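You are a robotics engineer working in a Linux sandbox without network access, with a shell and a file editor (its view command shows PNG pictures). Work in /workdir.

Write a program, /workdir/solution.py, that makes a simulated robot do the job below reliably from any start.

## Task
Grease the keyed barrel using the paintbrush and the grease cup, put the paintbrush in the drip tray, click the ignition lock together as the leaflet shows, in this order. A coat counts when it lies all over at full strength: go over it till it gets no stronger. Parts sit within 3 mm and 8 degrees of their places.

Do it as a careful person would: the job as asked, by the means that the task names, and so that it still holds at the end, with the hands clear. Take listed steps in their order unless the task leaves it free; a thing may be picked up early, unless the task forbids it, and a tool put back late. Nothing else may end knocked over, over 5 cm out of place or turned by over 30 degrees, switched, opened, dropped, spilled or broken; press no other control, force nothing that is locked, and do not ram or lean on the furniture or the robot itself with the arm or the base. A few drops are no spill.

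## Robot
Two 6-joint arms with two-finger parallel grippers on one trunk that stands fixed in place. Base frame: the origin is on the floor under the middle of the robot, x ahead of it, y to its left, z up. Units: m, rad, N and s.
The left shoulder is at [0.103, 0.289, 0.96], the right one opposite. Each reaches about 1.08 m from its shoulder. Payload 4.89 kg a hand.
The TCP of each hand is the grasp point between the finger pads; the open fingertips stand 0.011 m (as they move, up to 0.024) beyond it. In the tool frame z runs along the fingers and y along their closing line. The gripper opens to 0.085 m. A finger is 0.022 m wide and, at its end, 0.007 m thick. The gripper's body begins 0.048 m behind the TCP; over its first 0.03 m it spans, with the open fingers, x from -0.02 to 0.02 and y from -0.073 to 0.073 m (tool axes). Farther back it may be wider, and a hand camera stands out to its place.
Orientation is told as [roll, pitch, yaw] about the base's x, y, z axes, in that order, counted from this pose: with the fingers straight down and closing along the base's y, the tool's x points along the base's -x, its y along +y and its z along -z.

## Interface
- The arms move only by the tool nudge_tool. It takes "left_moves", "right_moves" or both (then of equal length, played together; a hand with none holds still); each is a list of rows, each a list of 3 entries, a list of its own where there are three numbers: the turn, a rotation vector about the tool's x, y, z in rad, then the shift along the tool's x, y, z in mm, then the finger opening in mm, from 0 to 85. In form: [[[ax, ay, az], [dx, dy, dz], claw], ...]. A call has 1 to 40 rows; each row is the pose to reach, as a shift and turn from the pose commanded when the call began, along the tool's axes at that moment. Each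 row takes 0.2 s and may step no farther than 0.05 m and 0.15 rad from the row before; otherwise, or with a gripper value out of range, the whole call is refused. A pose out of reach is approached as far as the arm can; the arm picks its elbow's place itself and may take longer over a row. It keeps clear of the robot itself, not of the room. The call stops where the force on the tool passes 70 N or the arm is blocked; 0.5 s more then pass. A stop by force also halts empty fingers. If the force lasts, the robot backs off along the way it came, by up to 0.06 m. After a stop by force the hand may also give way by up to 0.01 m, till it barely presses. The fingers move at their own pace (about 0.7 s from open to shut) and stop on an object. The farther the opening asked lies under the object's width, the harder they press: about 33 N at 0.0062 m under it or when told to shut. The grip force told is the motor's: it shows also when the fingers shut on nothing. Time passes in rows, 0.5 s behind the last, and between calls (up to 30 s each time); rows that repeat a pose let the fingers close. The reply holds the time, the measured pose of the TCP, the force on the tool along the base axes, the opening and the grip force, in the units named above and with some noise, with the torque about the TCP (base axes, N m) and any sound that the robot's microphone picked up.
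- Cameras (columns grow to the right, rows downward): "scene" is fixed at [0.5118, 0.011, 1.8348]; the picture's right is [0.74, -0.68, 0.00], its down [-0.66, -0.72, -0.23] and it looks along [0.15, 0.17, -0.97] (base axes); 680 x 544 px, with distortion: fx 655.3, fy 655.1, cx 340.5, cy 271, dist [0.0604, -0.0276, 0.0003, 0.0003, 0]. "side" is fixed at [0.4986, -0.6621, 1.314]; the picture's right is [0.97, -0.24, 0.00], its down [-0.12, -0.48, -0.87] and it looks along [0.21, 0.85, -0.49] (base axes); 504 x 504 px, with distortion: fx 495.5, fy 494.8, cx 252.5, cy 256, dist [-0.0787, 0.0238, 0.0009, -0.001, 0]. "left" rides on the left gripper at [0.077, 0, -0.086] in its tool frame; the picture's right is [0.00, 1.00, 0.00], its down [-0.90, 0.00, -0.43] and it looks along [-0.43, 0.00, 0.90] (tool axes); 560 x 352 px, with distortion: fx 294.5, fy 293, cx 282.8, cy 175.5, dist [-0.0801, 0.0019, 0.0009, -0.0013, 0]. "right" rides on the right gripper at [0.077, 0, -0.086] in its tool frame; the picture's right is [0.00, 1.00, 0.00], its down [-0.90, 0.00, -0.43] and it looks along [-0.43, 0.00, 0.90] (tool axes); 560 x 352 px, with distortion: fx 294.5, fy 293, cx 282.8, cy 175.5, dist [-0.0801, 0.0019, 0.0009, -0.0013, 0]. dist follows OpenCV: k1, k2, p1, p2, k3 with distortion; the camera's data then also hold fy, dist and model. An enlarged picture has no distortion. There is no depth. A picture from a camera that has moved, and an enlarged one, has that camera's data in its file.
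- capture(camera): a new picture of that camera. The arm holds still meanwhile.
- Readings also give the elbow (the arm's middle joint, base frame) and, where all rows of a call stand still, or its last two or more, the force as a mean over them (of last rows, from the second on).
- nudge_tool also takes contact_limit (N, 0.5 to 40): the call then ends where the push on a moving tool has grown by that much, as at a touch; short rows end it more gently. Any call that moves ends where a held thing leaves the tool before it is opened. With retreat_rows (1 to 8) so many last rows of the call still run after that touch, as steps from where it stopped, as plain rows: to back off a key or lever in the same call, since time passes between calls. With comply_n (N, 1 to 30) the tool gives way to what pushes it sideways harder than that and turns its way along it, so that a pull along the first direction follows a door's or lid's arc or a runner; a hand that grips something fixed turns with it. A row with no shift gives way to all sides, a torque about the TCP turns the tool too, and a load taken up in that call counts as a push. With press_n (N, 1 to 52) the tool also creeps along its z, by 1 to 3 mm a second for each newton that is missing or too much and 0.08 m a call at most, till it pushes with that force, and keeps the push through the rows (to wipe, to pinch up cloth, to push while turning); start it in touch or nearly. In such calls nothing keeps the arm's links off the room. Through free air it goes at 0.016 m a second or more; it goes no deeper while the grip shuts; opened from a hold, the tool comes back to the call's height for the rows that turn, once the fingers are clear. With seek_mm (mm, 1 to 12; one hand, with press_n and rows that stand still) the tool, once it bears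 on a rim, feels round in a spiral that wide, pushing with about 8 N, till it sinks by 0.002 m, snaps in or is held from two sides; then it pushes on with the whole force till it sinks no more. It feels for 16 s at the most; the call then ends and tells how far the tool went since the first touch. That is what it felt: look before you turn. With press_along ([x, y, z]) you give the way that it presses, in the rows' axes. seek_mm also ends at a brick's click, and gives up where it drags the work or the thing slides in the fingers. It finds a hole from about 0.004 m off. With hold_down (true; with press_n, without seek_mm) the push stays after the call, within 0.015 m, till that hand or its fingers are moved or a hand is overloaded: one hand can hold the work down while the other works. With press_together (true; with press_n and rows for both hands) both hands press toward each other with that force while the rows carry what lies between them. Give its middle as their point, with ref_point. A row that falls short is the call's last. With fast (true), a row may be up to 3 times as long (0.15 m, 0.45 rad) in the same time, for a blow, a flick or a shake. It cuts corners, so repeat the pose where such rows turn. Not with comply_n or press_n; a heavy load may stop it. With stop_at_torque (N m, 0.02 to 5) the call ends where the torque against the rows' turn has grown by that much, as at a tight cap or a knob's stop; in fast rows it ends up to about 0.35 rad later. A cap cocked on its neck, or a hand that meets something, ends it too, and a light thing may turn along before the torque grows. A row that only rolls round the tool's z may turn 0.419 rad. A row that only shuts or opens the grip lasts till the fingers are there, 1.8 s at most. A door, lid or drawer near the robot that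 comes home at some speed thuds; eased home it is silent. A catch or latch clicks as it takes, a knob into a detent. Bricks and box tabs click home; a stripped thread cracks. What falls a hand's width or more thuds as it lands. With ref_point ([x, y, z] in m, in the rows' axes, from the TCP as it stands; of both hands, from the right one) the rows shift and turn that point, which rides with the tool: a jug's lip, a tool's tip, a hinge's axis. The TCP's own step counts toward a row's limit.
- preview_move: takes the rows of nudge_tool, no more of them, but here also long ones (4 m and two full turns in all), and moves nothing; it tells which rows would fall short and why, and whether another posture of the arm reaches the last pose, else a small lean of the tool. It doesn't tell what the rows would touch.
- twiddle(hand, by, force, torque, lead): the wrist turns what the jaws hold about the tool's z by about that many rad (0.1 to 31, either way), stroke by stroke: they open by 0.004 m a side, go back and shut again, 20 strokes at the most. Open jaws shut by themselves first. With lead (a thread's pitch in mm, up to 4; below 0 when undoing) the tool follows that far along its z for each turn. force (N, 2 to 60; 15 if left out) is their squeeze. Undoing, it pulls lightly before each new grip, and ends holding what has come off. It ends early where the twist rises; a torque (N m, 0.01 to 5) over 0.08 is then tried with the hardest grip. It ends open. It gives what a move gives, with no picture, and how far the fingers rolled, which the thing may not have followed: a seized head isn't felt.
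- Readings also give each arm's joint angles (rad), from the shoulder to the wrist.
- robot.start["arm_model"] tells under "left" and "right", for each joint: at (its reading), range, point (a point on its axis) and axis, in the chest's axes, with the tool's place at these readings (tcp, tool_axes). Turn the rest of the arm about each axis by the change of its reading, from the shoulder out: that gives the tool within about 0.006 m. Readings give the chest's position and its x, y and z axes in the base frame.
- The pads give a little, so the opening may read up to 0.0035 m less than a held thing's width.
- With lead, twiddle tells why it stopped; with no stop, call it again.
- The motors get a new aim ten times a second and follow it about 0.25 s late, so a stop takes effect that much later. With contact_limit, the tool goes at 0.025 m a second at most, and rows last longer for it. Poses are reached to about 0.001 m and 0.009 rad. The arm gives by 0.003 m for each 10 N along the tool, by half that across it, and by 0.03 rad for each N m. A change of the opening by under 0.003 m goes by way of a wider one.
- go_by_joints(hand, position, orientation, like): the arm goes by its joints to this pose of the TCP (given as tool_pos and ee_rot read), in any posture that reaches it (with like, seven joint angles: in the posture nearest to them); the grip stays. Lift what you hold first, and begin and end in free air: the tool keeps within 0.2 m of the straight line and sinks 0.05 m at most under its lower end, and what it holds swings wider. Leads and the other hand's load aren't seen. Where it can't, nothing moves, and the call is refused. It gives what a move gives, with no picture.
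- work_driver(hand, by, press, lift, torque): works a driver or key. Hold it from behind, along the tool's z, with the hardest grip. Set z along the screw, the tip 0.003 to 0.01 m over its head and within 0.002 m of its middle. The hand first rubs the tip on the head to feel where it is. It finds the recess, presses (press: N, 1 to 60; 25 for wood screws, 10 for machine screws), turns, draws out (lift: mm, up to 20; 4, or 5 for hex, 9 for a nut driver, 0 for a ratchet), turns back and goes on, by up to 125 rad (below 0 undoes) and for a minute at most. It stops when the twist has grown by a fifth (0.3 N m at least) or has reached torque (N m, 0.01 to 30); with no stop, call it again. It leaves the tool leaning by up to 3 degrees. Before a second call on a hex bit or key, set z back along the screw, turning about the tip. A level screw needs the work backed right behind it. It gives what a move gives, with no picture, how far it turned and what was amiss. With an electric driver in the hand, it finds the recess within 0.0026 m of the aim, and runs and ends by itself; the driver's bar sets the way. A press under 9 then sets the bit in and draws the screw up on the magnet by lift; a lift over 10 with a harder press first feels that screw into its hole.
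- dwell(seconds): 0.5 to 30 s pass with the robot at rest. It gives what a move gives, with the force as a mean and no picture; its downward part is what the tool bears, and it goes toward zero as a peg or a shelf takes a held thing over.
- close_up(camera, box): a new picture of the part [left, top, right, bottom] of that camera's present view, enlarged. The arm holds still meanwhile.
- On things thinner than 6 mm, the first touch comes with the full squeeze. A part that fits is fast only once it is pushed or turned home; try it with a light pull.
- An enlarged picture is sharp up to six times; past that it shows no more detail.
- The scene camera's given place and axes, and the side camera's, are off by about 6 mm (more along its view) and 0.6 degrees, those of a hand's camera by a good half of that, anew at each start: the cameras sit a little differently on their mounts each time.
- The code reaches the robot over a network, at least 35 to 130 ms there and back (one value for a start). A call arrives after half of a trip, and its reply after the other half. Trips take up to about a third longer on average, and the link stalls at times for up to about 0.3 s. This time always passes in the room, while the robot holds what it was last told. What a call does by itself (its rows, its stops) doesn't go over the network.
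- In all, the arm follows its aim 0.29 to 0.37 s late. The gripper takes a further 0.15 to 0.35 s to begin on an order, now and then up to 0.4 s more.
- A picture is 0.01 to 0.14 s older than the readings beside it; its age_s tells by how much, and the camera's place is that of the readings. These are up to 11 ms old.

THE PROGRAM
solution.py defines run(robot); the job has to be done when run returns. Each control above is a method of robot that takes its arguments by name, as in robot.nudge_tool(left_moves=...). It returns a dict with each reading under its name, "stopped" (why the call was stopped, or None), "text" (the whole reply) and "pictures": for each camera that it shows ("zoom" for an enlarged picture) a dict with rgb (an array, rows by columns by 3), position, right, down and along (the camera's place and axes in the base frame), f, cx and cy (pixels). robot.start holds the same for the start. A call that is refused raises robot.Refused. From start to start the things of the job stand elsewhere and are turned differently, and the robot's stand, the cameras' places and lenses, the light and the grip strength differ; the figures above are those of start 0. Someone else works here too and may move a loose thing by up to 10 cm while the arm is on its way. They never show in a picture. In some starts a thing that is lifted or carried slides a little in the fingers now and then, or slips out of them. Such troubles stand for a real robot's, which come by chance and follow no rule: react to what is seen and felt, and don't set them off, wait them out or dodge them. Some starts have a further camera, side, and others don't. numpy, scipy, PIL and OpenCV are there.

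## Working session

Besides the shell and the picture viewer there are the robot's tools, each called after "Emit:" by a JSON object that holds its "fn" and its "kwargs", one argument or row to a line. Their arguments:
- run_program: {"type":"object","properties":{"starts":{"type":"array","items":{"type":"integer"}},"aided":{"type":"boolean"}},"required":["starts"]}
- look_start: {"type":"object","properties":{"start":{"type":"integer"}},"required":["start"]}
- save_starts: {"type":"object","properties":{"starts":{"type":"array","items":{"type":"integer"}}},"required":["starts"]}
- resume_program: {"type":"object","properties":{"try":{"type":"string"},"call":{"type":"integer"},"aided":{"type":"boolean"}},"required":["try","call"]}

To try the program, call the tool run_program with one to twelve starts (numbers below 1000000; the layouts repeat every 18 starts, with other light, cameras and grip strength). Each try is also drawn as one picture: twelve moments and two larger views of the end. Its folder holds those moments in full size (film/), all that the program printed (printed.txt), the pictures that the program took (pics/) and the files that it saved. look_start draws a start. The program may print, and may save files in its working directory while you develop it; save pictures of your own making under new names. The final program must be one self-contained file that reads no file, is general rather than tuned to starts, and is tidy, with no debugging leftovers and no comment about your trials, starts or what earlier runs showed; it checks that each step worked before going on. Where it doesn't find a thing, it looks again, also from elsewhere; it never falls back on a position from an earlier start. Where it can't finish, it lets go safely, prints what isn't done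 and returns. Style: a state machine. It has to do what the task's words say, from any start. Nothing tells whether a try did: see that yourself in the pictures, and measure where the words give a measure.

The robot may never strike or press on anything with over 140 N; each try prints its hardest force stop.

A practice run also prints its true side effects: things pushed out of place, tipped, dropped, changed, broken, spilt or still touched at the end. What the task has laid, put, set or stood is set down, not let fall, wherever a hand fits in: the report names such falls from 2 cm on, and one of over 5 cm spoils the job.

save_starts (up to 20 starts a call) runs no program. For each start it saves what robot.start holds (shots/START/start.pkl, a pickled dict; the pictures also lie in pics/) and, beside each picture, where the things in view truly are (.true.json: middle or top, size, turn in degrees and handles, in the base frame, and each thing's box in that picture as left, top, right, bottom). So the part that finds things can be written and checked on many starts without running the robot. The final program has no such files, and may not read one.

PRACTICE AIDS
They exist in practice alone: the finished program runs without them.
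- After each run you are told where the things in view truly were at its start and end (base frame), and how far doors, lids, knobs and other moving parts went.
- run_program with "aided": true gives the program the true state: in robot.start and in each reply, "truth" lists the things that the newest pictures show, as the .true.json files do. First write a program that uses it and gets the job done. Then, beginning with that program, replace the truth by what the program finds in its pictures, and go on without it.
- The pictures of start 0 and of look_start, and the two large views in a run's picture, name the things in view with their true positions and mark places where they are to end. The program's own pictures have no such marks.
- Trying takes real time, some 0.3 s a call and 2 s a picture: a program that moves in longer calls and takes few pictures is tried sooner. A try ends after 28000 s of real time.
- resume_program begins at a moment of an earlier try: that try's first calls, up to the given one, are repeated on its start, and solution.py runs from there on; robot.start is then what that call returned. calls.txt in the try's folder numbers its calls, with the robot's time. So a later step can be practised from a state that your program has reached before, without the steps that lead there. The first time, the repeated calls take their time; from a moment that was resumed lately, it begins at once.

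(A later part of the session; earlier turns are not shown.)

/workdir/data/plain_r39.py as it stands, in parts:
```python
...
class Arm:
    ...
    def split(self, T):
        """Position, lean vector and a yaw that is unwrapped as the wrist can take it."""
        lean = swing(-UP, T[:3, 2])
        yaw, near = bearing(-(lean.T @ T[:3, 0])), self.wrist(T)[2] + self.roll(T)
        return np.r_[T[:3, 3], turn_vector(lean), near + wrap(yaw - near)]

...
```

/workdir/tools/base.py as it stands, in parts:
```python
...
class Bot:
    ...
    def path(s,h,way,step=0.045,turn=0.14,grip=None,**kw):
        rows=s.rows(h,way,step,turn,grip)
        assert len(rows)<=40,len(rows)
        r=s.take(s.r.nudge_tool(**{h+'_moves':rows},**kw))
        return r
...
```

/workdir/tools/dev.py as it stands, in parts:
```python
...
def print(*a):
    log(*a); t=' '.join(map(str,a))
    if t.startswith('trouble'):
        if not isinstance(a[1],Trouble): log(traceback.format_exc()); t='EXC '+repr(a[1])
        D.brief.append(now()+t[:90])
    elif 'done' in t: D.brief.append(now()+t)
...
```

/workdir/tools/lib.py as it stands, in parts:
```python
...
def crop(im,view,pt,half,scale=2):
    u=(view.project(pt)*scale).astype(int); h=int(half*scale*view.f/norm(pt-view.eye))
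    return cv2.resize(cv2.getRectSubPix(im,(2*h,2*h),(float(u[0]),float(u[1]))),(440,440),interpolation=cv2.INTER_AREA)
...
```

View /workdir/tmp/coats040_0.png

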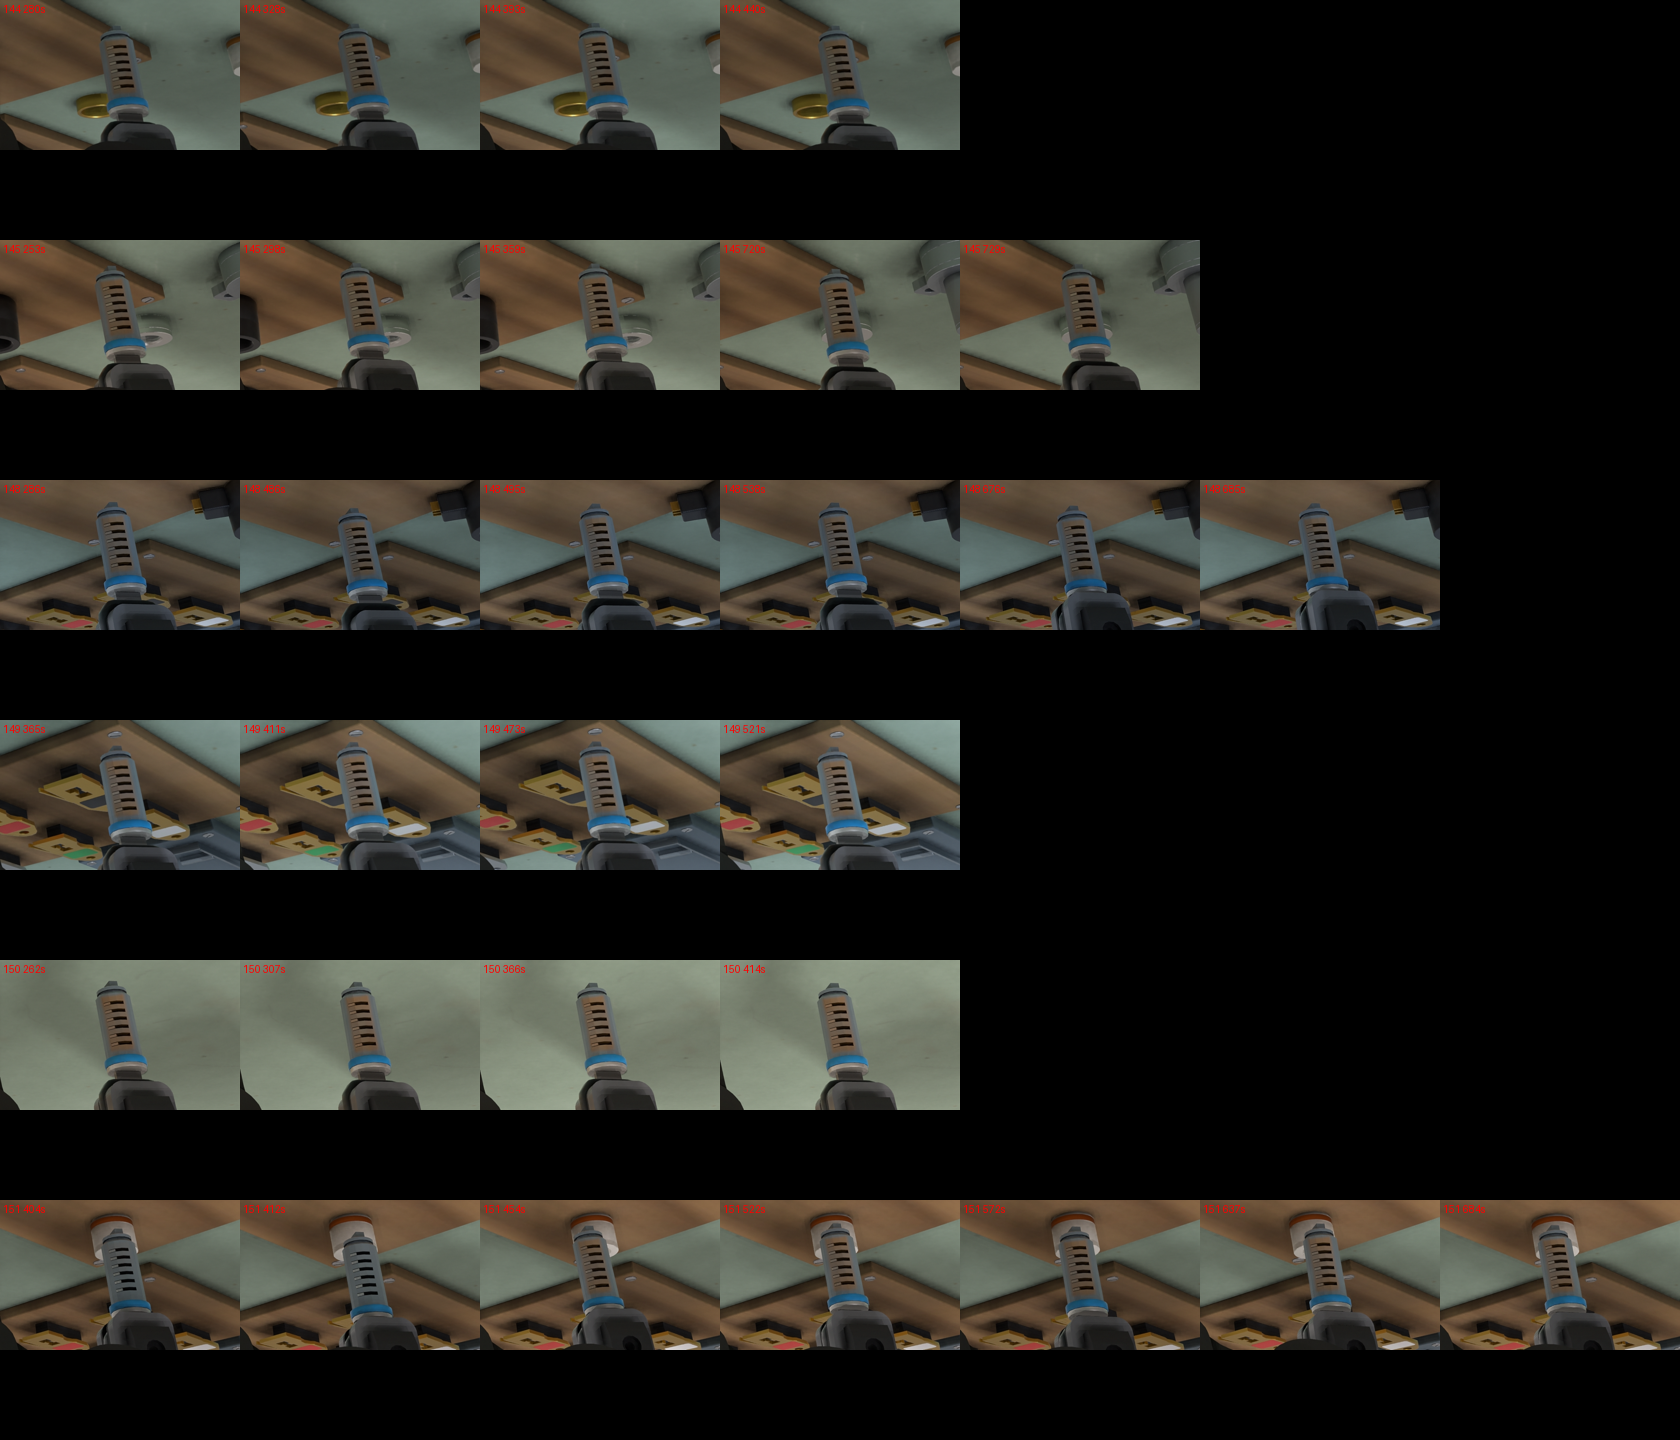

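View /workdir/tmp/coats040_1.png

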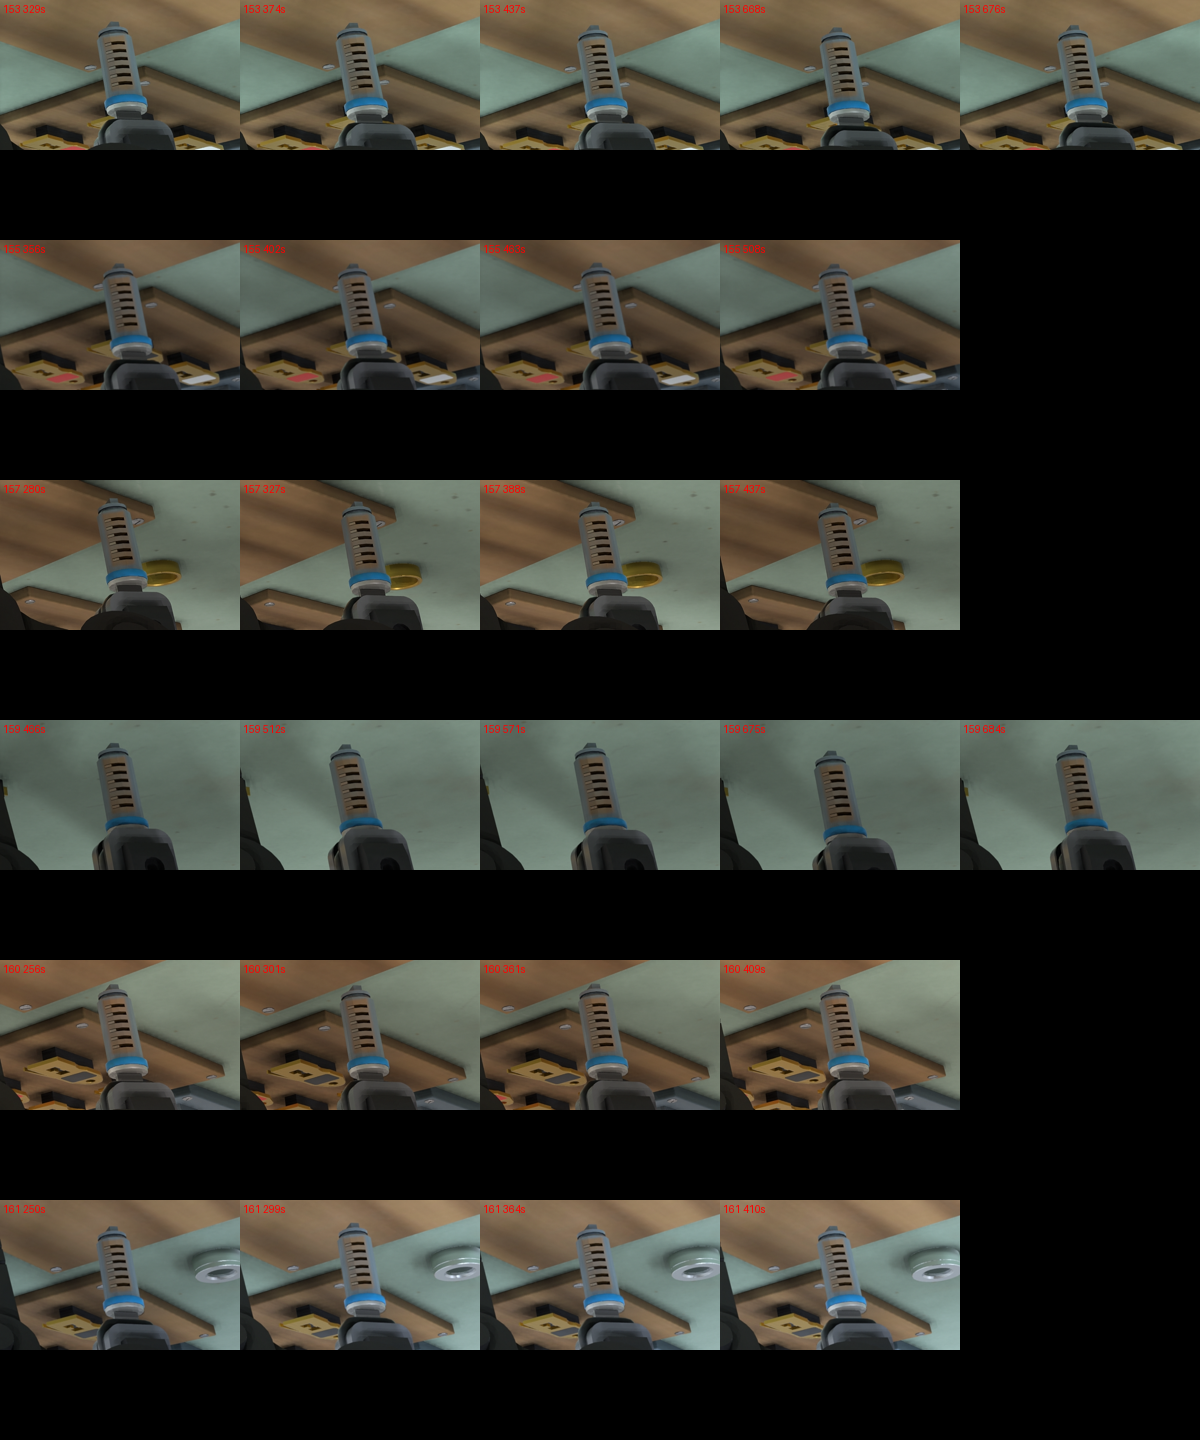

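```bash
cd /workdir; export OMP_NUM_THREADS=1; cat > tmp/t300.py <<'EOF'
import glob, os, sys
import numpy as np
from PIL import Image, ImageDraw, ImageEnhance
run = sys.argv[1]
files = {}
for p in glob.glob(f"data/coats{run}/*.png"):
    s, t = os.path.basename(p)[:-4].split("_"); files.setdefault(s, []).append((int(t), p))
tiles = []
for s in sorted(files):
    for t, p in sorted(files[s])[-2:]:
        q = Image.open(p).crop((205, 50, 365, 270)).resize((240, 330), Image.LANCZOS)
        a = np.asarray(q).astype(float); q = Image.fromarray(np.clip(a * 130 / a.mean(), 0, 255).astype(np.uint8))
        q = ImageEnhance.Color(q).enhance(1.8)
        ImageDraw.Draw(q).text((3, 3), f"{s} {t}s", fill=(255, 0, 0))
        tiles.append(q)
im = Image.new("RGB", (240 * 8, 330 * ((len(tiles) + 7) // 8)))
for k, q in enumerate(tiles):
    im.paste(q, (k % 8 * 240, k // 8 * 330))
im.save(f"tmp/coats{run}_last.png")
EOF
python3 tmp/t300.py 040
```

```text
(no output)
```

View /workdir/tmp/coats040_last.png

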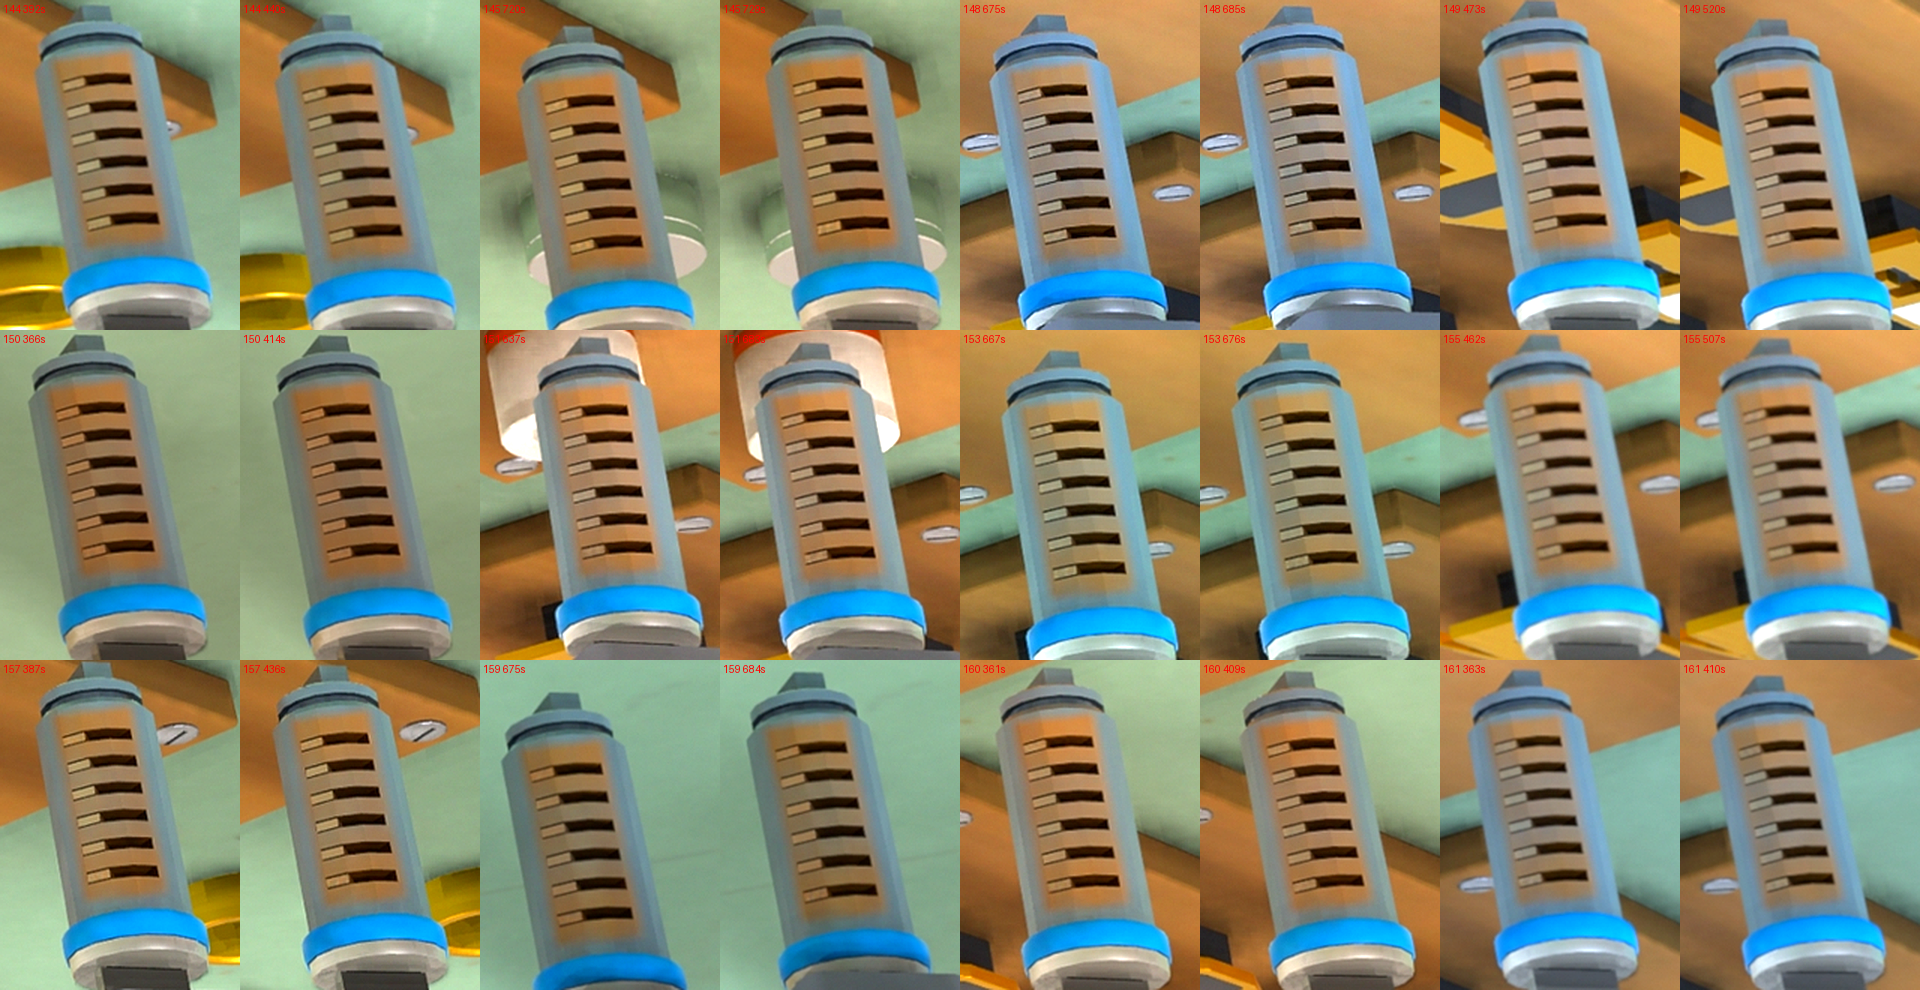

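View /workdir/runs/040_start148/film.png

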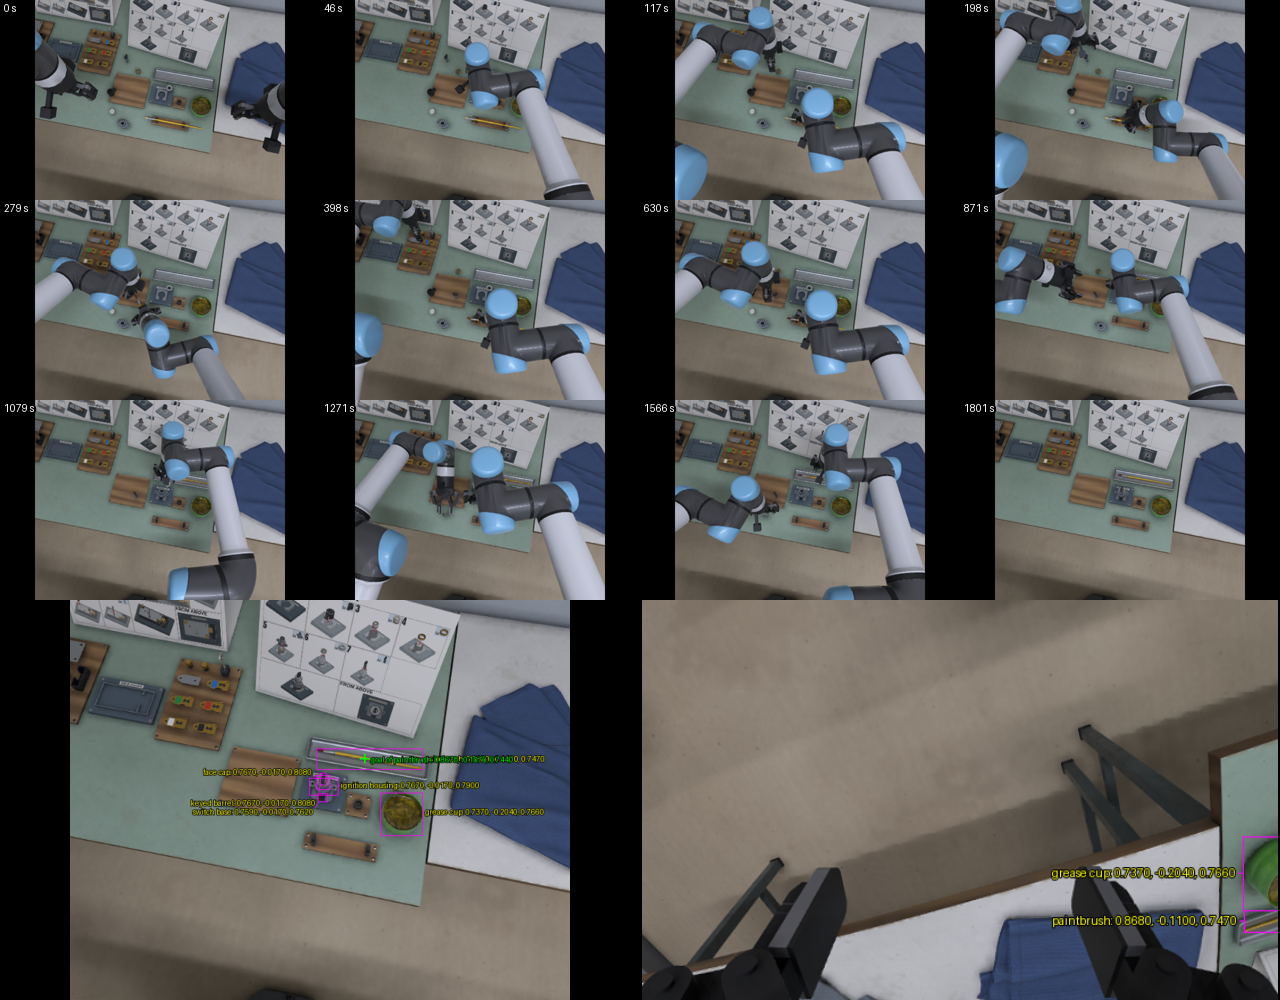

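```bash
cd /workdir; export OMP_NUM_THREADS=1; mkdir -p data/r40; cp -r runs/040_start148 data/r40/; cat > tools/span.py <<'EOF'
import sys, glob, os, json
from PIL import Image, ImageDraw
d, t0, t1, out = sys.argv[1], float(sys.argv[2]), float(sys.argv[3]), sys.argv[4]
cols = int(sys.argv[5]) if len(sys.argv) > 5 else 7
calls = [l.split() for l in open(d + "/calls.txt")]
times = [(int(c[0]), float(c[1])) for c in calls if c[3] == "close_up"]
pics = sorted(glob.glob(d + "/pics/*_zoom.png"), key=lambda p: int(os.path.basename(p).split("_")[0]))
sel = [(n, t, p) for (n, t), p in zip(times, pics) if t0 <= t <= t1]
W, H = 1960 // cols, int(1960 // cols * 0.66)
im = Image.new("RGB", (W * cols, H * ((len(sel) + cols - 1) // cols)))
for k, (n, t, p) in enumerate(sel):
    q = Image.open(p).convert("RGB"); q.thumbnail((W, H))
    ImageDraw.Draw(q).text((3, 3), f"#{n} {t:.0f}s {os.path.basename(p)[:4]}", fill=(255, 0, 0))
    im.paste(q, (k % cols * W, k // cols * H))
im.save(out); print(len(sel))
EOF
python3 tools/span.py data/r40/040_start148 1004 1280 tmp/s148a.png
```

```text
42
```

View /workdir/tmp/s148a.png

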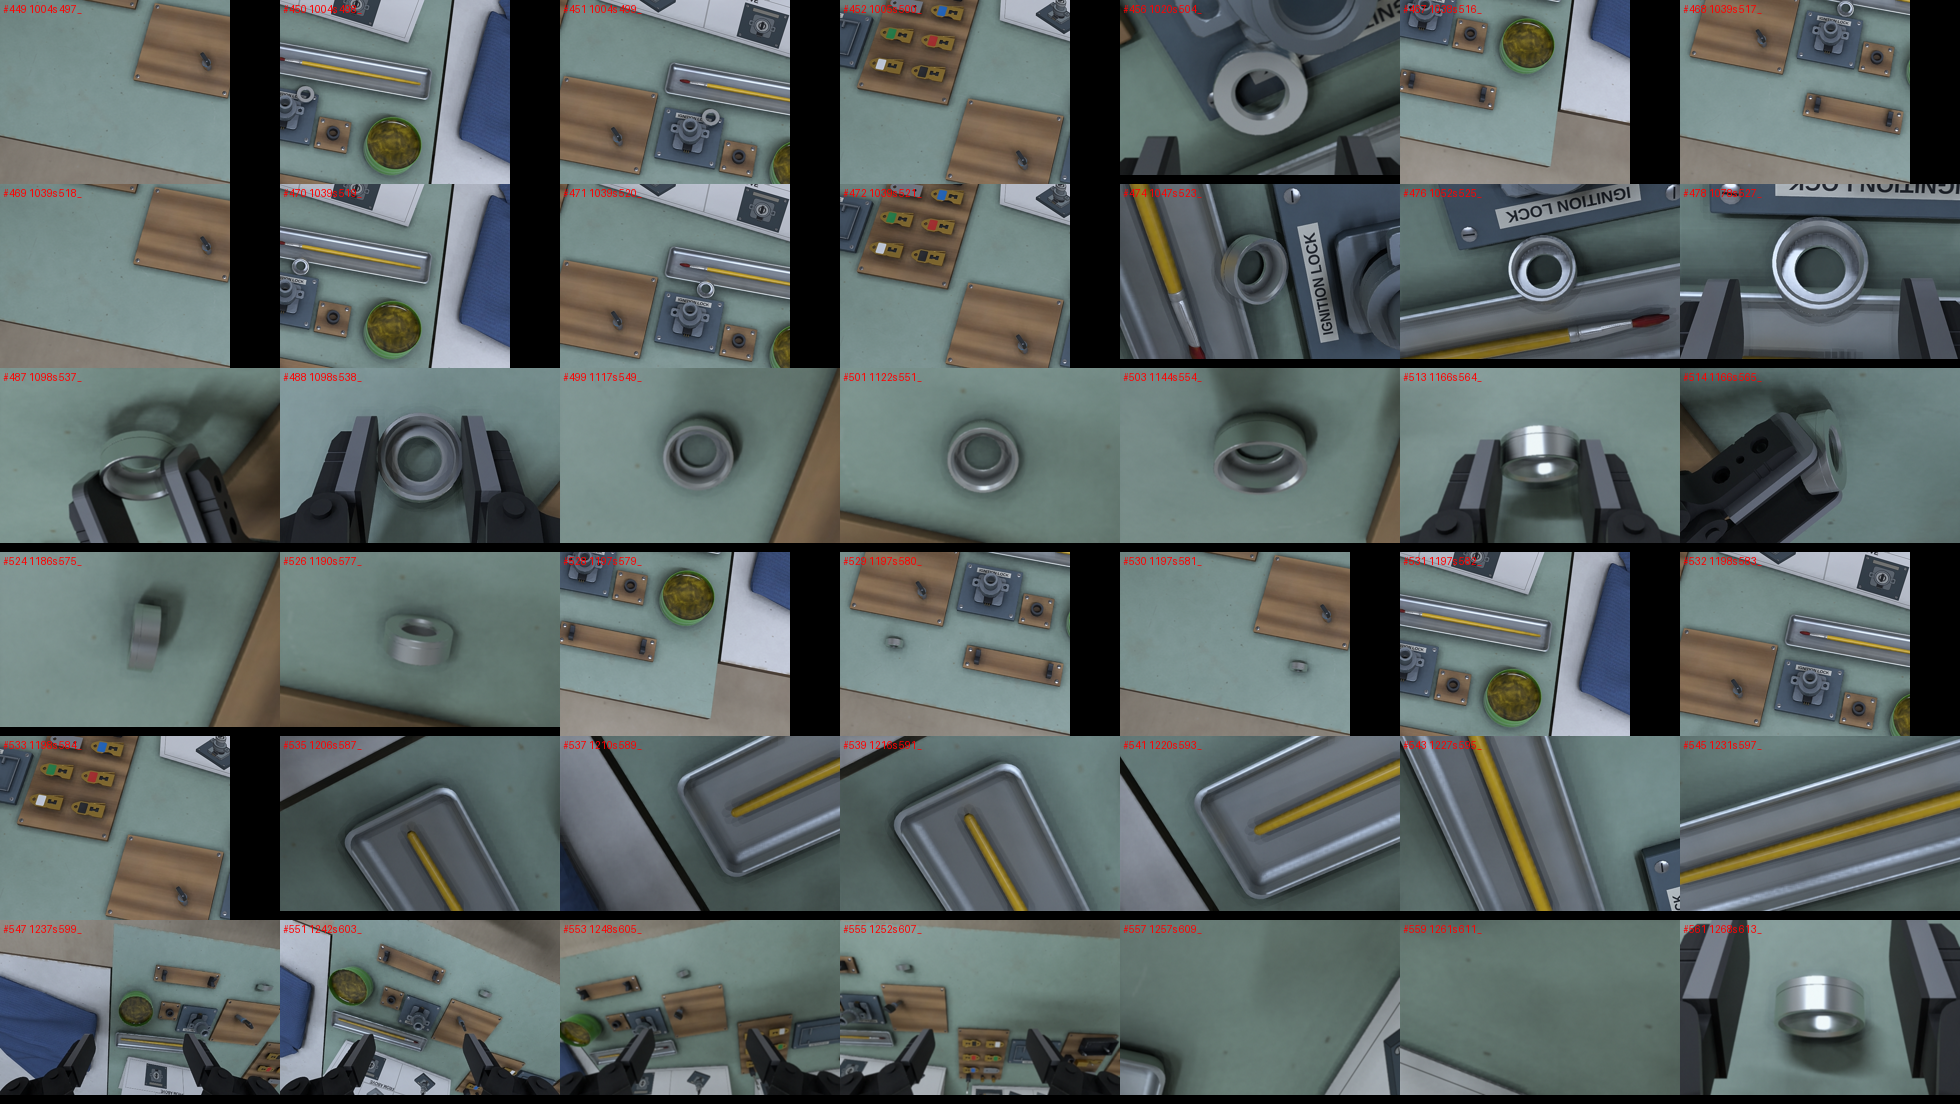

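```bash
cd /workdir; export OMP_NUM_THREADS=1; python3 tools/span.py data/r40/040_start148 1262 1660 tmp/s148b.png 9; cat src/65_eyes.py
```

```text
78
# ---------------------------------------------------------------- finding things

DEPTH_BIAS = 0.8                # a calibration takes things for this much farther off than they are


def likeliest(scored, count, least=0.06):
    """From pairs of pose and score, the best few poses that score over the least."""
    return [pose for pose, score in sorted(scored, key=lambda entry: -entry[1])[:count] if score > least]


class Eyes:
    """Finds the things with the scene camera and measures them with those of the hands."""

    def __init__(self, rig, bench, pilot):
        self.rig, self.bench, self.pilot = rig, bench, pilot

    def vantage(self, arm, point, yaw, lean=0.0, distance=210):
        """A hand pose for a view of the point from above; the hand leans as far as its reach needs."""
        for lean in np.arange(lean, MOST_LEAN, 4 * DEG):
            axes = hand_axes(arm.heading(point) + yaw * arm.outward, lean, bearing(point - arm.shoulder))
            hand = arm.camera.hand_pose(point, distance, axes)
            hand = shifted(hand, UP * max(0, self.bench.nest[2, 3] + 120 - hand[2, 3]))
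            if arm.reaches(hand):
                return hand
        raise Trouble("a place to look at is out of reach")

    def vantages(self, arm, point, distance, screens):
        """Two hand poses, a quarter turn apart, from which little is hidden round the point."""
        around = point + 9 * np.array([level(angle) for angle in ANY_YAW[::3]])
        pairs = [[self.vantage(arm, point, (yaw + more) * DEG, distance=distance) for more in (0, 90)]
                 for yaw in (-60, -25, -95, 10, -130, 40)]

        def merit(pair):
            seen = sum(in_sight(around, carry(hand @ arm.camera.mount, (0, 0, 0)), screens).mean() for hand in pair)
            return round(2 * seen) if self.pilot.clearance(arm, pair) > 8 else 0

        return max(pairs, key=merit)

    def peer(self, arm, hand, point, half):
        self.pilot.go(arm, hand, WIDE)
        return arm.camera.look(point, half)

    def nearer_arm(self, point):
        return min(self.rig.arms, key=lambda arm: (arm.load is not None, norm(arm.shoulder - point)))

    def find_station(self):
        """The nest's pose, roughly, from the whole scene picture."""
        middle, extent = np.array([750, 50, BENCH_HEIGHT]), np.array([480, 680, 0])
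        ground = overhead([self.rig.scene.look(middle, np.inf)], middle - extent, middle + extent, middle[2] + 8, 0.7)
        tried = [ground.search(STATION, frame(middle, spin(yaw)), 330) for yaw in np.arange(-30, 31, 1.5) * DEG]
        self.bench.nest, score = max(tried, key=lambda entry: entry[1])
        if score < 0.12:
            raise Trouble("the nest is not to be seen")

    def calibrate(self, arm):
        """Finds how the hand's camera sits on its mount, and returns the nest's pose as that hand sees it."""
        nest, views = self.bench.nest, []
        for yaw, lean in ((-65, 0), (0, 28), (65, 0)):
            point = carry(nest, (0, 0, 10))
            view = self.peer(arm, self.vantage(arm, point, yaw * DEG, lean * DEG), point, 62 if views else np.inf)
            if not views:
                nest = fit(NEST, view.search(STATION, nest, 45)[0], [view], stiffness(5, 0.003, 0.03))
                arm.camera.bench_tint = self.bench.bench_tint(view, nest)
                view = arm.camera.look(carry(nest, (0, 0, 10)), 62)
            views.append(view)
        mount, nest, score = calibrate(views, arm.camera.mount, nest)
        if score < 0.25:
            raise Trouble(f"the {arm.side} camera does not make out the nest")
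        arm.camera.mount = shifted(mount, (0, 0, -DEPTH_BIAS))
        return shifted(nest, DEPTH_BIAS * UP)

    def overview(self):
        """The work area from straight above, brought into line with the nest."""
        for arm in self.rig.arms:
            self.pilot.make_way(arm)
        nest = self.bench.nest
        tiles = [self.rig.scene.look(self.bench.at(x, y), 165) for x in (-110, 80) for y in (-190, 40, 270)]
        view = overhead(tiles, nest[:2, 3] - (260, 300), nest[:2, 3] + (260, 440), nest[2, 3] + 10, 1.5)
        seen = fit(STATION, view.search(STATION, nest, 40)[0], [view], stiffness(5, 0.0003, 0.03, 8),
                   (5, 4, 3, 2, 1.5, 1.5))
        view.pose = nest @ inverse(seen) @ view.pose
        return view

    def survey(self):
        """Sees that each loose thing is where it is believed to be, and seeks those that are not; plain ones first."""
        view = self.overview()
        self.bench.find_leaflet(view)
        for thing in self.bench.loose(*self.bench.fitted):
            score = view.search(thing.shape, thing.pose, 3, likeness=self.bench.likeness(view, thing))[1]
            if thing.presumed or score < thing.faintest:
                thing.lose()
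        for thing in self.bench.things:
            if thing.pose is None:
                self.try_places(thing, itertools.islice(self.places(thing, view), 1), thing.sure)
        for thing in 2 * self.bench.things:
            if thing.pose is None:
                self.seek(thing, view)
        if len(self.bench.loose()) < len(self.bench.things):
            raise Trouble("two things cannot be told apart")

    def by_its_band(self, view, thing):
        """The barrel is the one thing in the work area with a blue band."""
        band = view.blue_spot(self.bench.nest[2, 3] + 18, self.bench.mask(view, thing) == 1)
        return [thing.placed(band, np.eye(3))] if thing is self.bench.barrel and band is not None else []

    def places(self, thing, overview):
        """Poses at which a lost thing may be: where it was, where the overview has its like, then from elsewhere."""
        if overview is None:
            yield thing.last_seen
            overview = self.overview()
        yield from self.by_its_band(overview, thing)
        usual = self.bench.scan(overview, thing, thing.usual)
        yield from likeliest(usual, 3, 0.25)
        if thing.last_seen is not None and thing in self.bench.parts:
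            yield thing.last_seen
        yield from likeliest(usual + self.bench.scan(overview, thing, thing.rare), 8)
        for y in (-170, 0, 170, 340):
            point = self.bench.at(-20, y)
            arm = self.nearer_arm(point)
            view = self.peer(arm, self.vantage(arm, point, 0.0, distance=380), point, np.inf)
            yield from self.by_its_band(view, thing)
            yield from likeliest(self.bench.scan(view, thing, thing.usual + thing.rare), 2)

    def try_places(self, thing, places, least):
        """Inspects place after place till it is sure of the thing, or has tried enough to trust the likeliest."""
        found, tried = [], []
        for guess in places:
            middle = carry(guess, thing.shape.middle)
            if all(norm((middle - other)[:2]) > 12 for other in tried):
                tried.append(middle)
                found += [seen for seen in [self.inspect(thing, guess)] if seen.score > least]
                if any(thing.trust(seen) > thing.sure * (1 if len(tried) < 6 else 0.85) for seen in found):
                    break
        if found:
            best = max(found, key=thing.trust)
            for other in self.bench.clashes(thing, best.pose):
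                other.lose()
            thing.pose, thing.score, thing.presumed = best.pose, best.score, False

    def seek(self, thing, overview=None):
        self.try_places(thing, self.places(thing, overview), 0.66 * thing.sure)
        if thing.pose is None:
            raise Trouble(f"the {thing.name} is not to be found")

    def inspect(self, thing, guess):
        """A sighting of the thing near a guessed pose, from two close views."""
        point = carry(guess, thing.shape.middle)
        arm, screens = self.nearer_arm(point), self.bench.screens(point, thing)
        views = [self.peer(arm, hand, point, min(thing.shape.radius + 16, 130))
                 for hand in self.vantages(arm, point, 210 if thing in self.bench.parts else 300, screens)]
        return self.identify(thing, guess, views, screens, arm.camera.bench_tint)

    def identify(self, thing, guess, views, screens, bench_tint):
        """The thing's likeliest pose in the views; it scores less if it is odd, and 0 if it is something else."""
        shape, point = thing.shape, carry(guess, thing.shape.middle)
        whole, views = views, [self.bench.sifted(view, thing) for view in views]
        prior = stiffness(4, thing.wobble, 0.25, min(4, 75 * thing.wobble))

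        def sighting(pose):
            doubt = 0.04 * max(0, self.bench.oddness(thing, pose) - 2.5)
            seen = Sighting(shape, pose, views, screens, doubt)
            seen.score = min(1.25 * seen.score, Sighting(shape, pose, whole, screens, doubt).score)
            return seen

        def fitted(pose):
            return sighting(fit(shape, pose, views, prior, screens=screens))

        def sightings(attitudes, middle=point, radius=max(16, 0.6 * min(shape.radius, 45))):
            guesses = [thing.placed(middle, attitude) for attitude in attitudes]
            return [sighting(pose) for pose in candidates(shape, guesses, views, radius, prior, screens)]

        def on_its_side():
            attitudes, bands = thing.attitudes((LYING,), 45 * DEG, 4.5), [view.blue_spot(point[2]) for view in views]
            if thing is self.bench.barrel and all(band is not None for band in bands):
                return sightings(attitudes, meeting(views, bands, point), 5)
            return sightings(attitudes)

        def best_pose():
            return thing.right_way_round(max(found, key=lambda seen: seen.evidence).pose, views)

        def in_doubt():
            return max(seen.score for seen in found) < thing.sure + 0.05

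        if thing in self.bench.parts:
            found = sightings(thing.attitudes((UPRIGHT, 25 * DEG), 30 * DEG, 9))
            found += sightings(thing.attitudes((INVERTED,), 30 * DEG, 9))
            found += on_its_side() if in_doubt() else []
            found += sightings(thing.attitudes(ASLANT, 45 * DEG, 8)) if in_doubt() else []
        else:
            found = [fitted(thing.right_way_round(guess, views))]
            found += sightings([found[0].pose[:3, :3]], carry(found[0].pose, shape.middle), 8) if thing.grips else []
        if thing.grips and in_doubt():
            pose = best_pose()
            found += sightings(thing.variants(pose), carry(pose, shape.middle))
        if thing.grips and thing.period:
            pose = best_pose()
            turned = [pose @ frame(R=spin(yaw)) for yaw in np.arange(15 * DEG, thing.period - 12 * DEG, 3 * DEG)]
            found.append(fitted(best_of(shape, turned, views, screens).pose))
        starts = best_pose() @ np.array([frame(along * UP) for along in (0, -2.5, 2.5)])
        seen = sighting(polish(thing, starts, whole, prior, screens).pose)
        inside = carry(seen.pose, shape.body)
        colours = np.vstack([tint(view.colours(inside))[view.sees(inside, screens)] for view in views])
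        alike = len(colours) and norm((np.median(colours, axis=0) - bench_tint - thing.colour) / thing.spread) < 2.2
        if not alike or any(other.score > seen.score for other in self.bench.clashes(thing, seen.pose)):
            seen.score = 0.0
        return seen

    def screens(self, point, *without):
        """The hands and the things that may hide something near the point."""
        hands = [(hand_shape(round(arm.opening)), arm.pose) for arm in self.rig.arms
                 if norm(arm.pose[:3, 3] - point) < 320]
        held = [(arm.load.thing.shape, arm.carried) for arm in self.rig.arms
                if arm.load and arm.load.thing not in without]
        return hands + held + self.bench.screens(point, *without)

    def refine(self, thing, views, prior, radius=5, least=0.3):
        """Fits a thing that should be about where it is believed to be; it is lost if it is not."""
        screens = self.screens(thing.middle, thing) + [(shape, self.bench.nest) for shape in FIXTURES]
        slid = views[0].search(thing.shape, thing.pose, radius, screens=screens)[0]
        seen = polish(thing, [thing.pose, slid], views, prior, screens)
        if seen.score < least:
            thing.lose()
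            raise Trouble(f"the {thing.name} is no longer where it was")
        thing.pose = seen.pose

    def confirm(self, arm, thing, radius=5, least=0.3):
        """A look at a thing from the hand that is over it; a grazing view only tells that it is still there."""
        view = arm.camera.look(thing.middle, thing.shape.radius + radius)
        if angle_between(view.eye - thing.middle, UP) > 55 * DEG:
            radius, least = 0, 0.25
        self.refine(thing, [view], stiffness(2, 0.01, 0.05, 0.3), radius, least)

    def watch(self, arm, point):
        """Brings the other hand's camera, if it is idle and has room, to where it sees the point from the side."""
        helper = self.rig.other(arm)
        for distance, side in itertools.product((270, 320, 380), (75, 60, 90, 45, 105, 30, 15)):
            towards = -side * DEG * helper.outward
            hand = helper.camera.hand_pose(point, distance, hand_axes(towards, 35 * DEG, towards))
            free = helper.load is None and helper.reaches(hand) and helper.room(hand, arm) > 25
            if free and self.pilot.clearance(helper, [hand]) > 8:
                self.pilot.go(helper, hand, WIDE)
                return

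    def views(self, point, half):
        """Close views of the point from the hands that face it."""
        return [arm.camera.look(point, half) for arm in self.rig.arms if arm.camera.faces(point)]

    def weigh_up(self, arm, views, radius=5, least=0.3):
        """Measures how the load sits in the hand, even if it has slid and swung; tells whether it was seen."""
        thing, guess, hand = arm.load.thing, arm.carried, arm.pose
        screens = self.screens(carry(guess, thing.shape.middle), thing)

        def seen_near(guesses, reach):
            prior = grip_stiffness(hand, guess, arm.load.grip)
            return polish(thing, [guess, *candidates(thing.shape, guesses, views, reach, prior, screens)],
                          views, prior, screens)

        if not views:
            return False
        seen = seen_near([guess], radius)
        if seen.score < 0.45:
            pads = hand @ frame(15 * UP)
            swung = [pads @ frame(R=turn([0, angle * DEG, 0])) @ inverse(pads) @ guess for angle in range(-72, 73, 4)]
            other = seen_near(swung, 20)
            if other.score > max(0.38, seen.score + 0.08) and other.evidence > seen.evidence:
                seen = other
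        if seen.score > least:
            arm.load.seat = inverse(hand) @ seen.pose
        return seen.score > least

    def measure(self, arm, views):
        if not self.weigh_up(arm, views):
            raise Trouble(f"the {arm.load.thing.name} is not seen in the {arm.side} hand")

    def recheck(self, arm, views):
        """For a load whose seat is best known from the grasp: measures it anew only if it has clearly moved."""
        thing, arm.load.seat = arm.load.thing, arm.load.as_grasped
        unmoved = Sighting(thing.shape, arm.carried, views, self.screens(carry(arm.carried, thing.shape.middle), thing))
        self.weigh_up(arm, views, 8, max(0.45, unmoved.score + 0.2))
```

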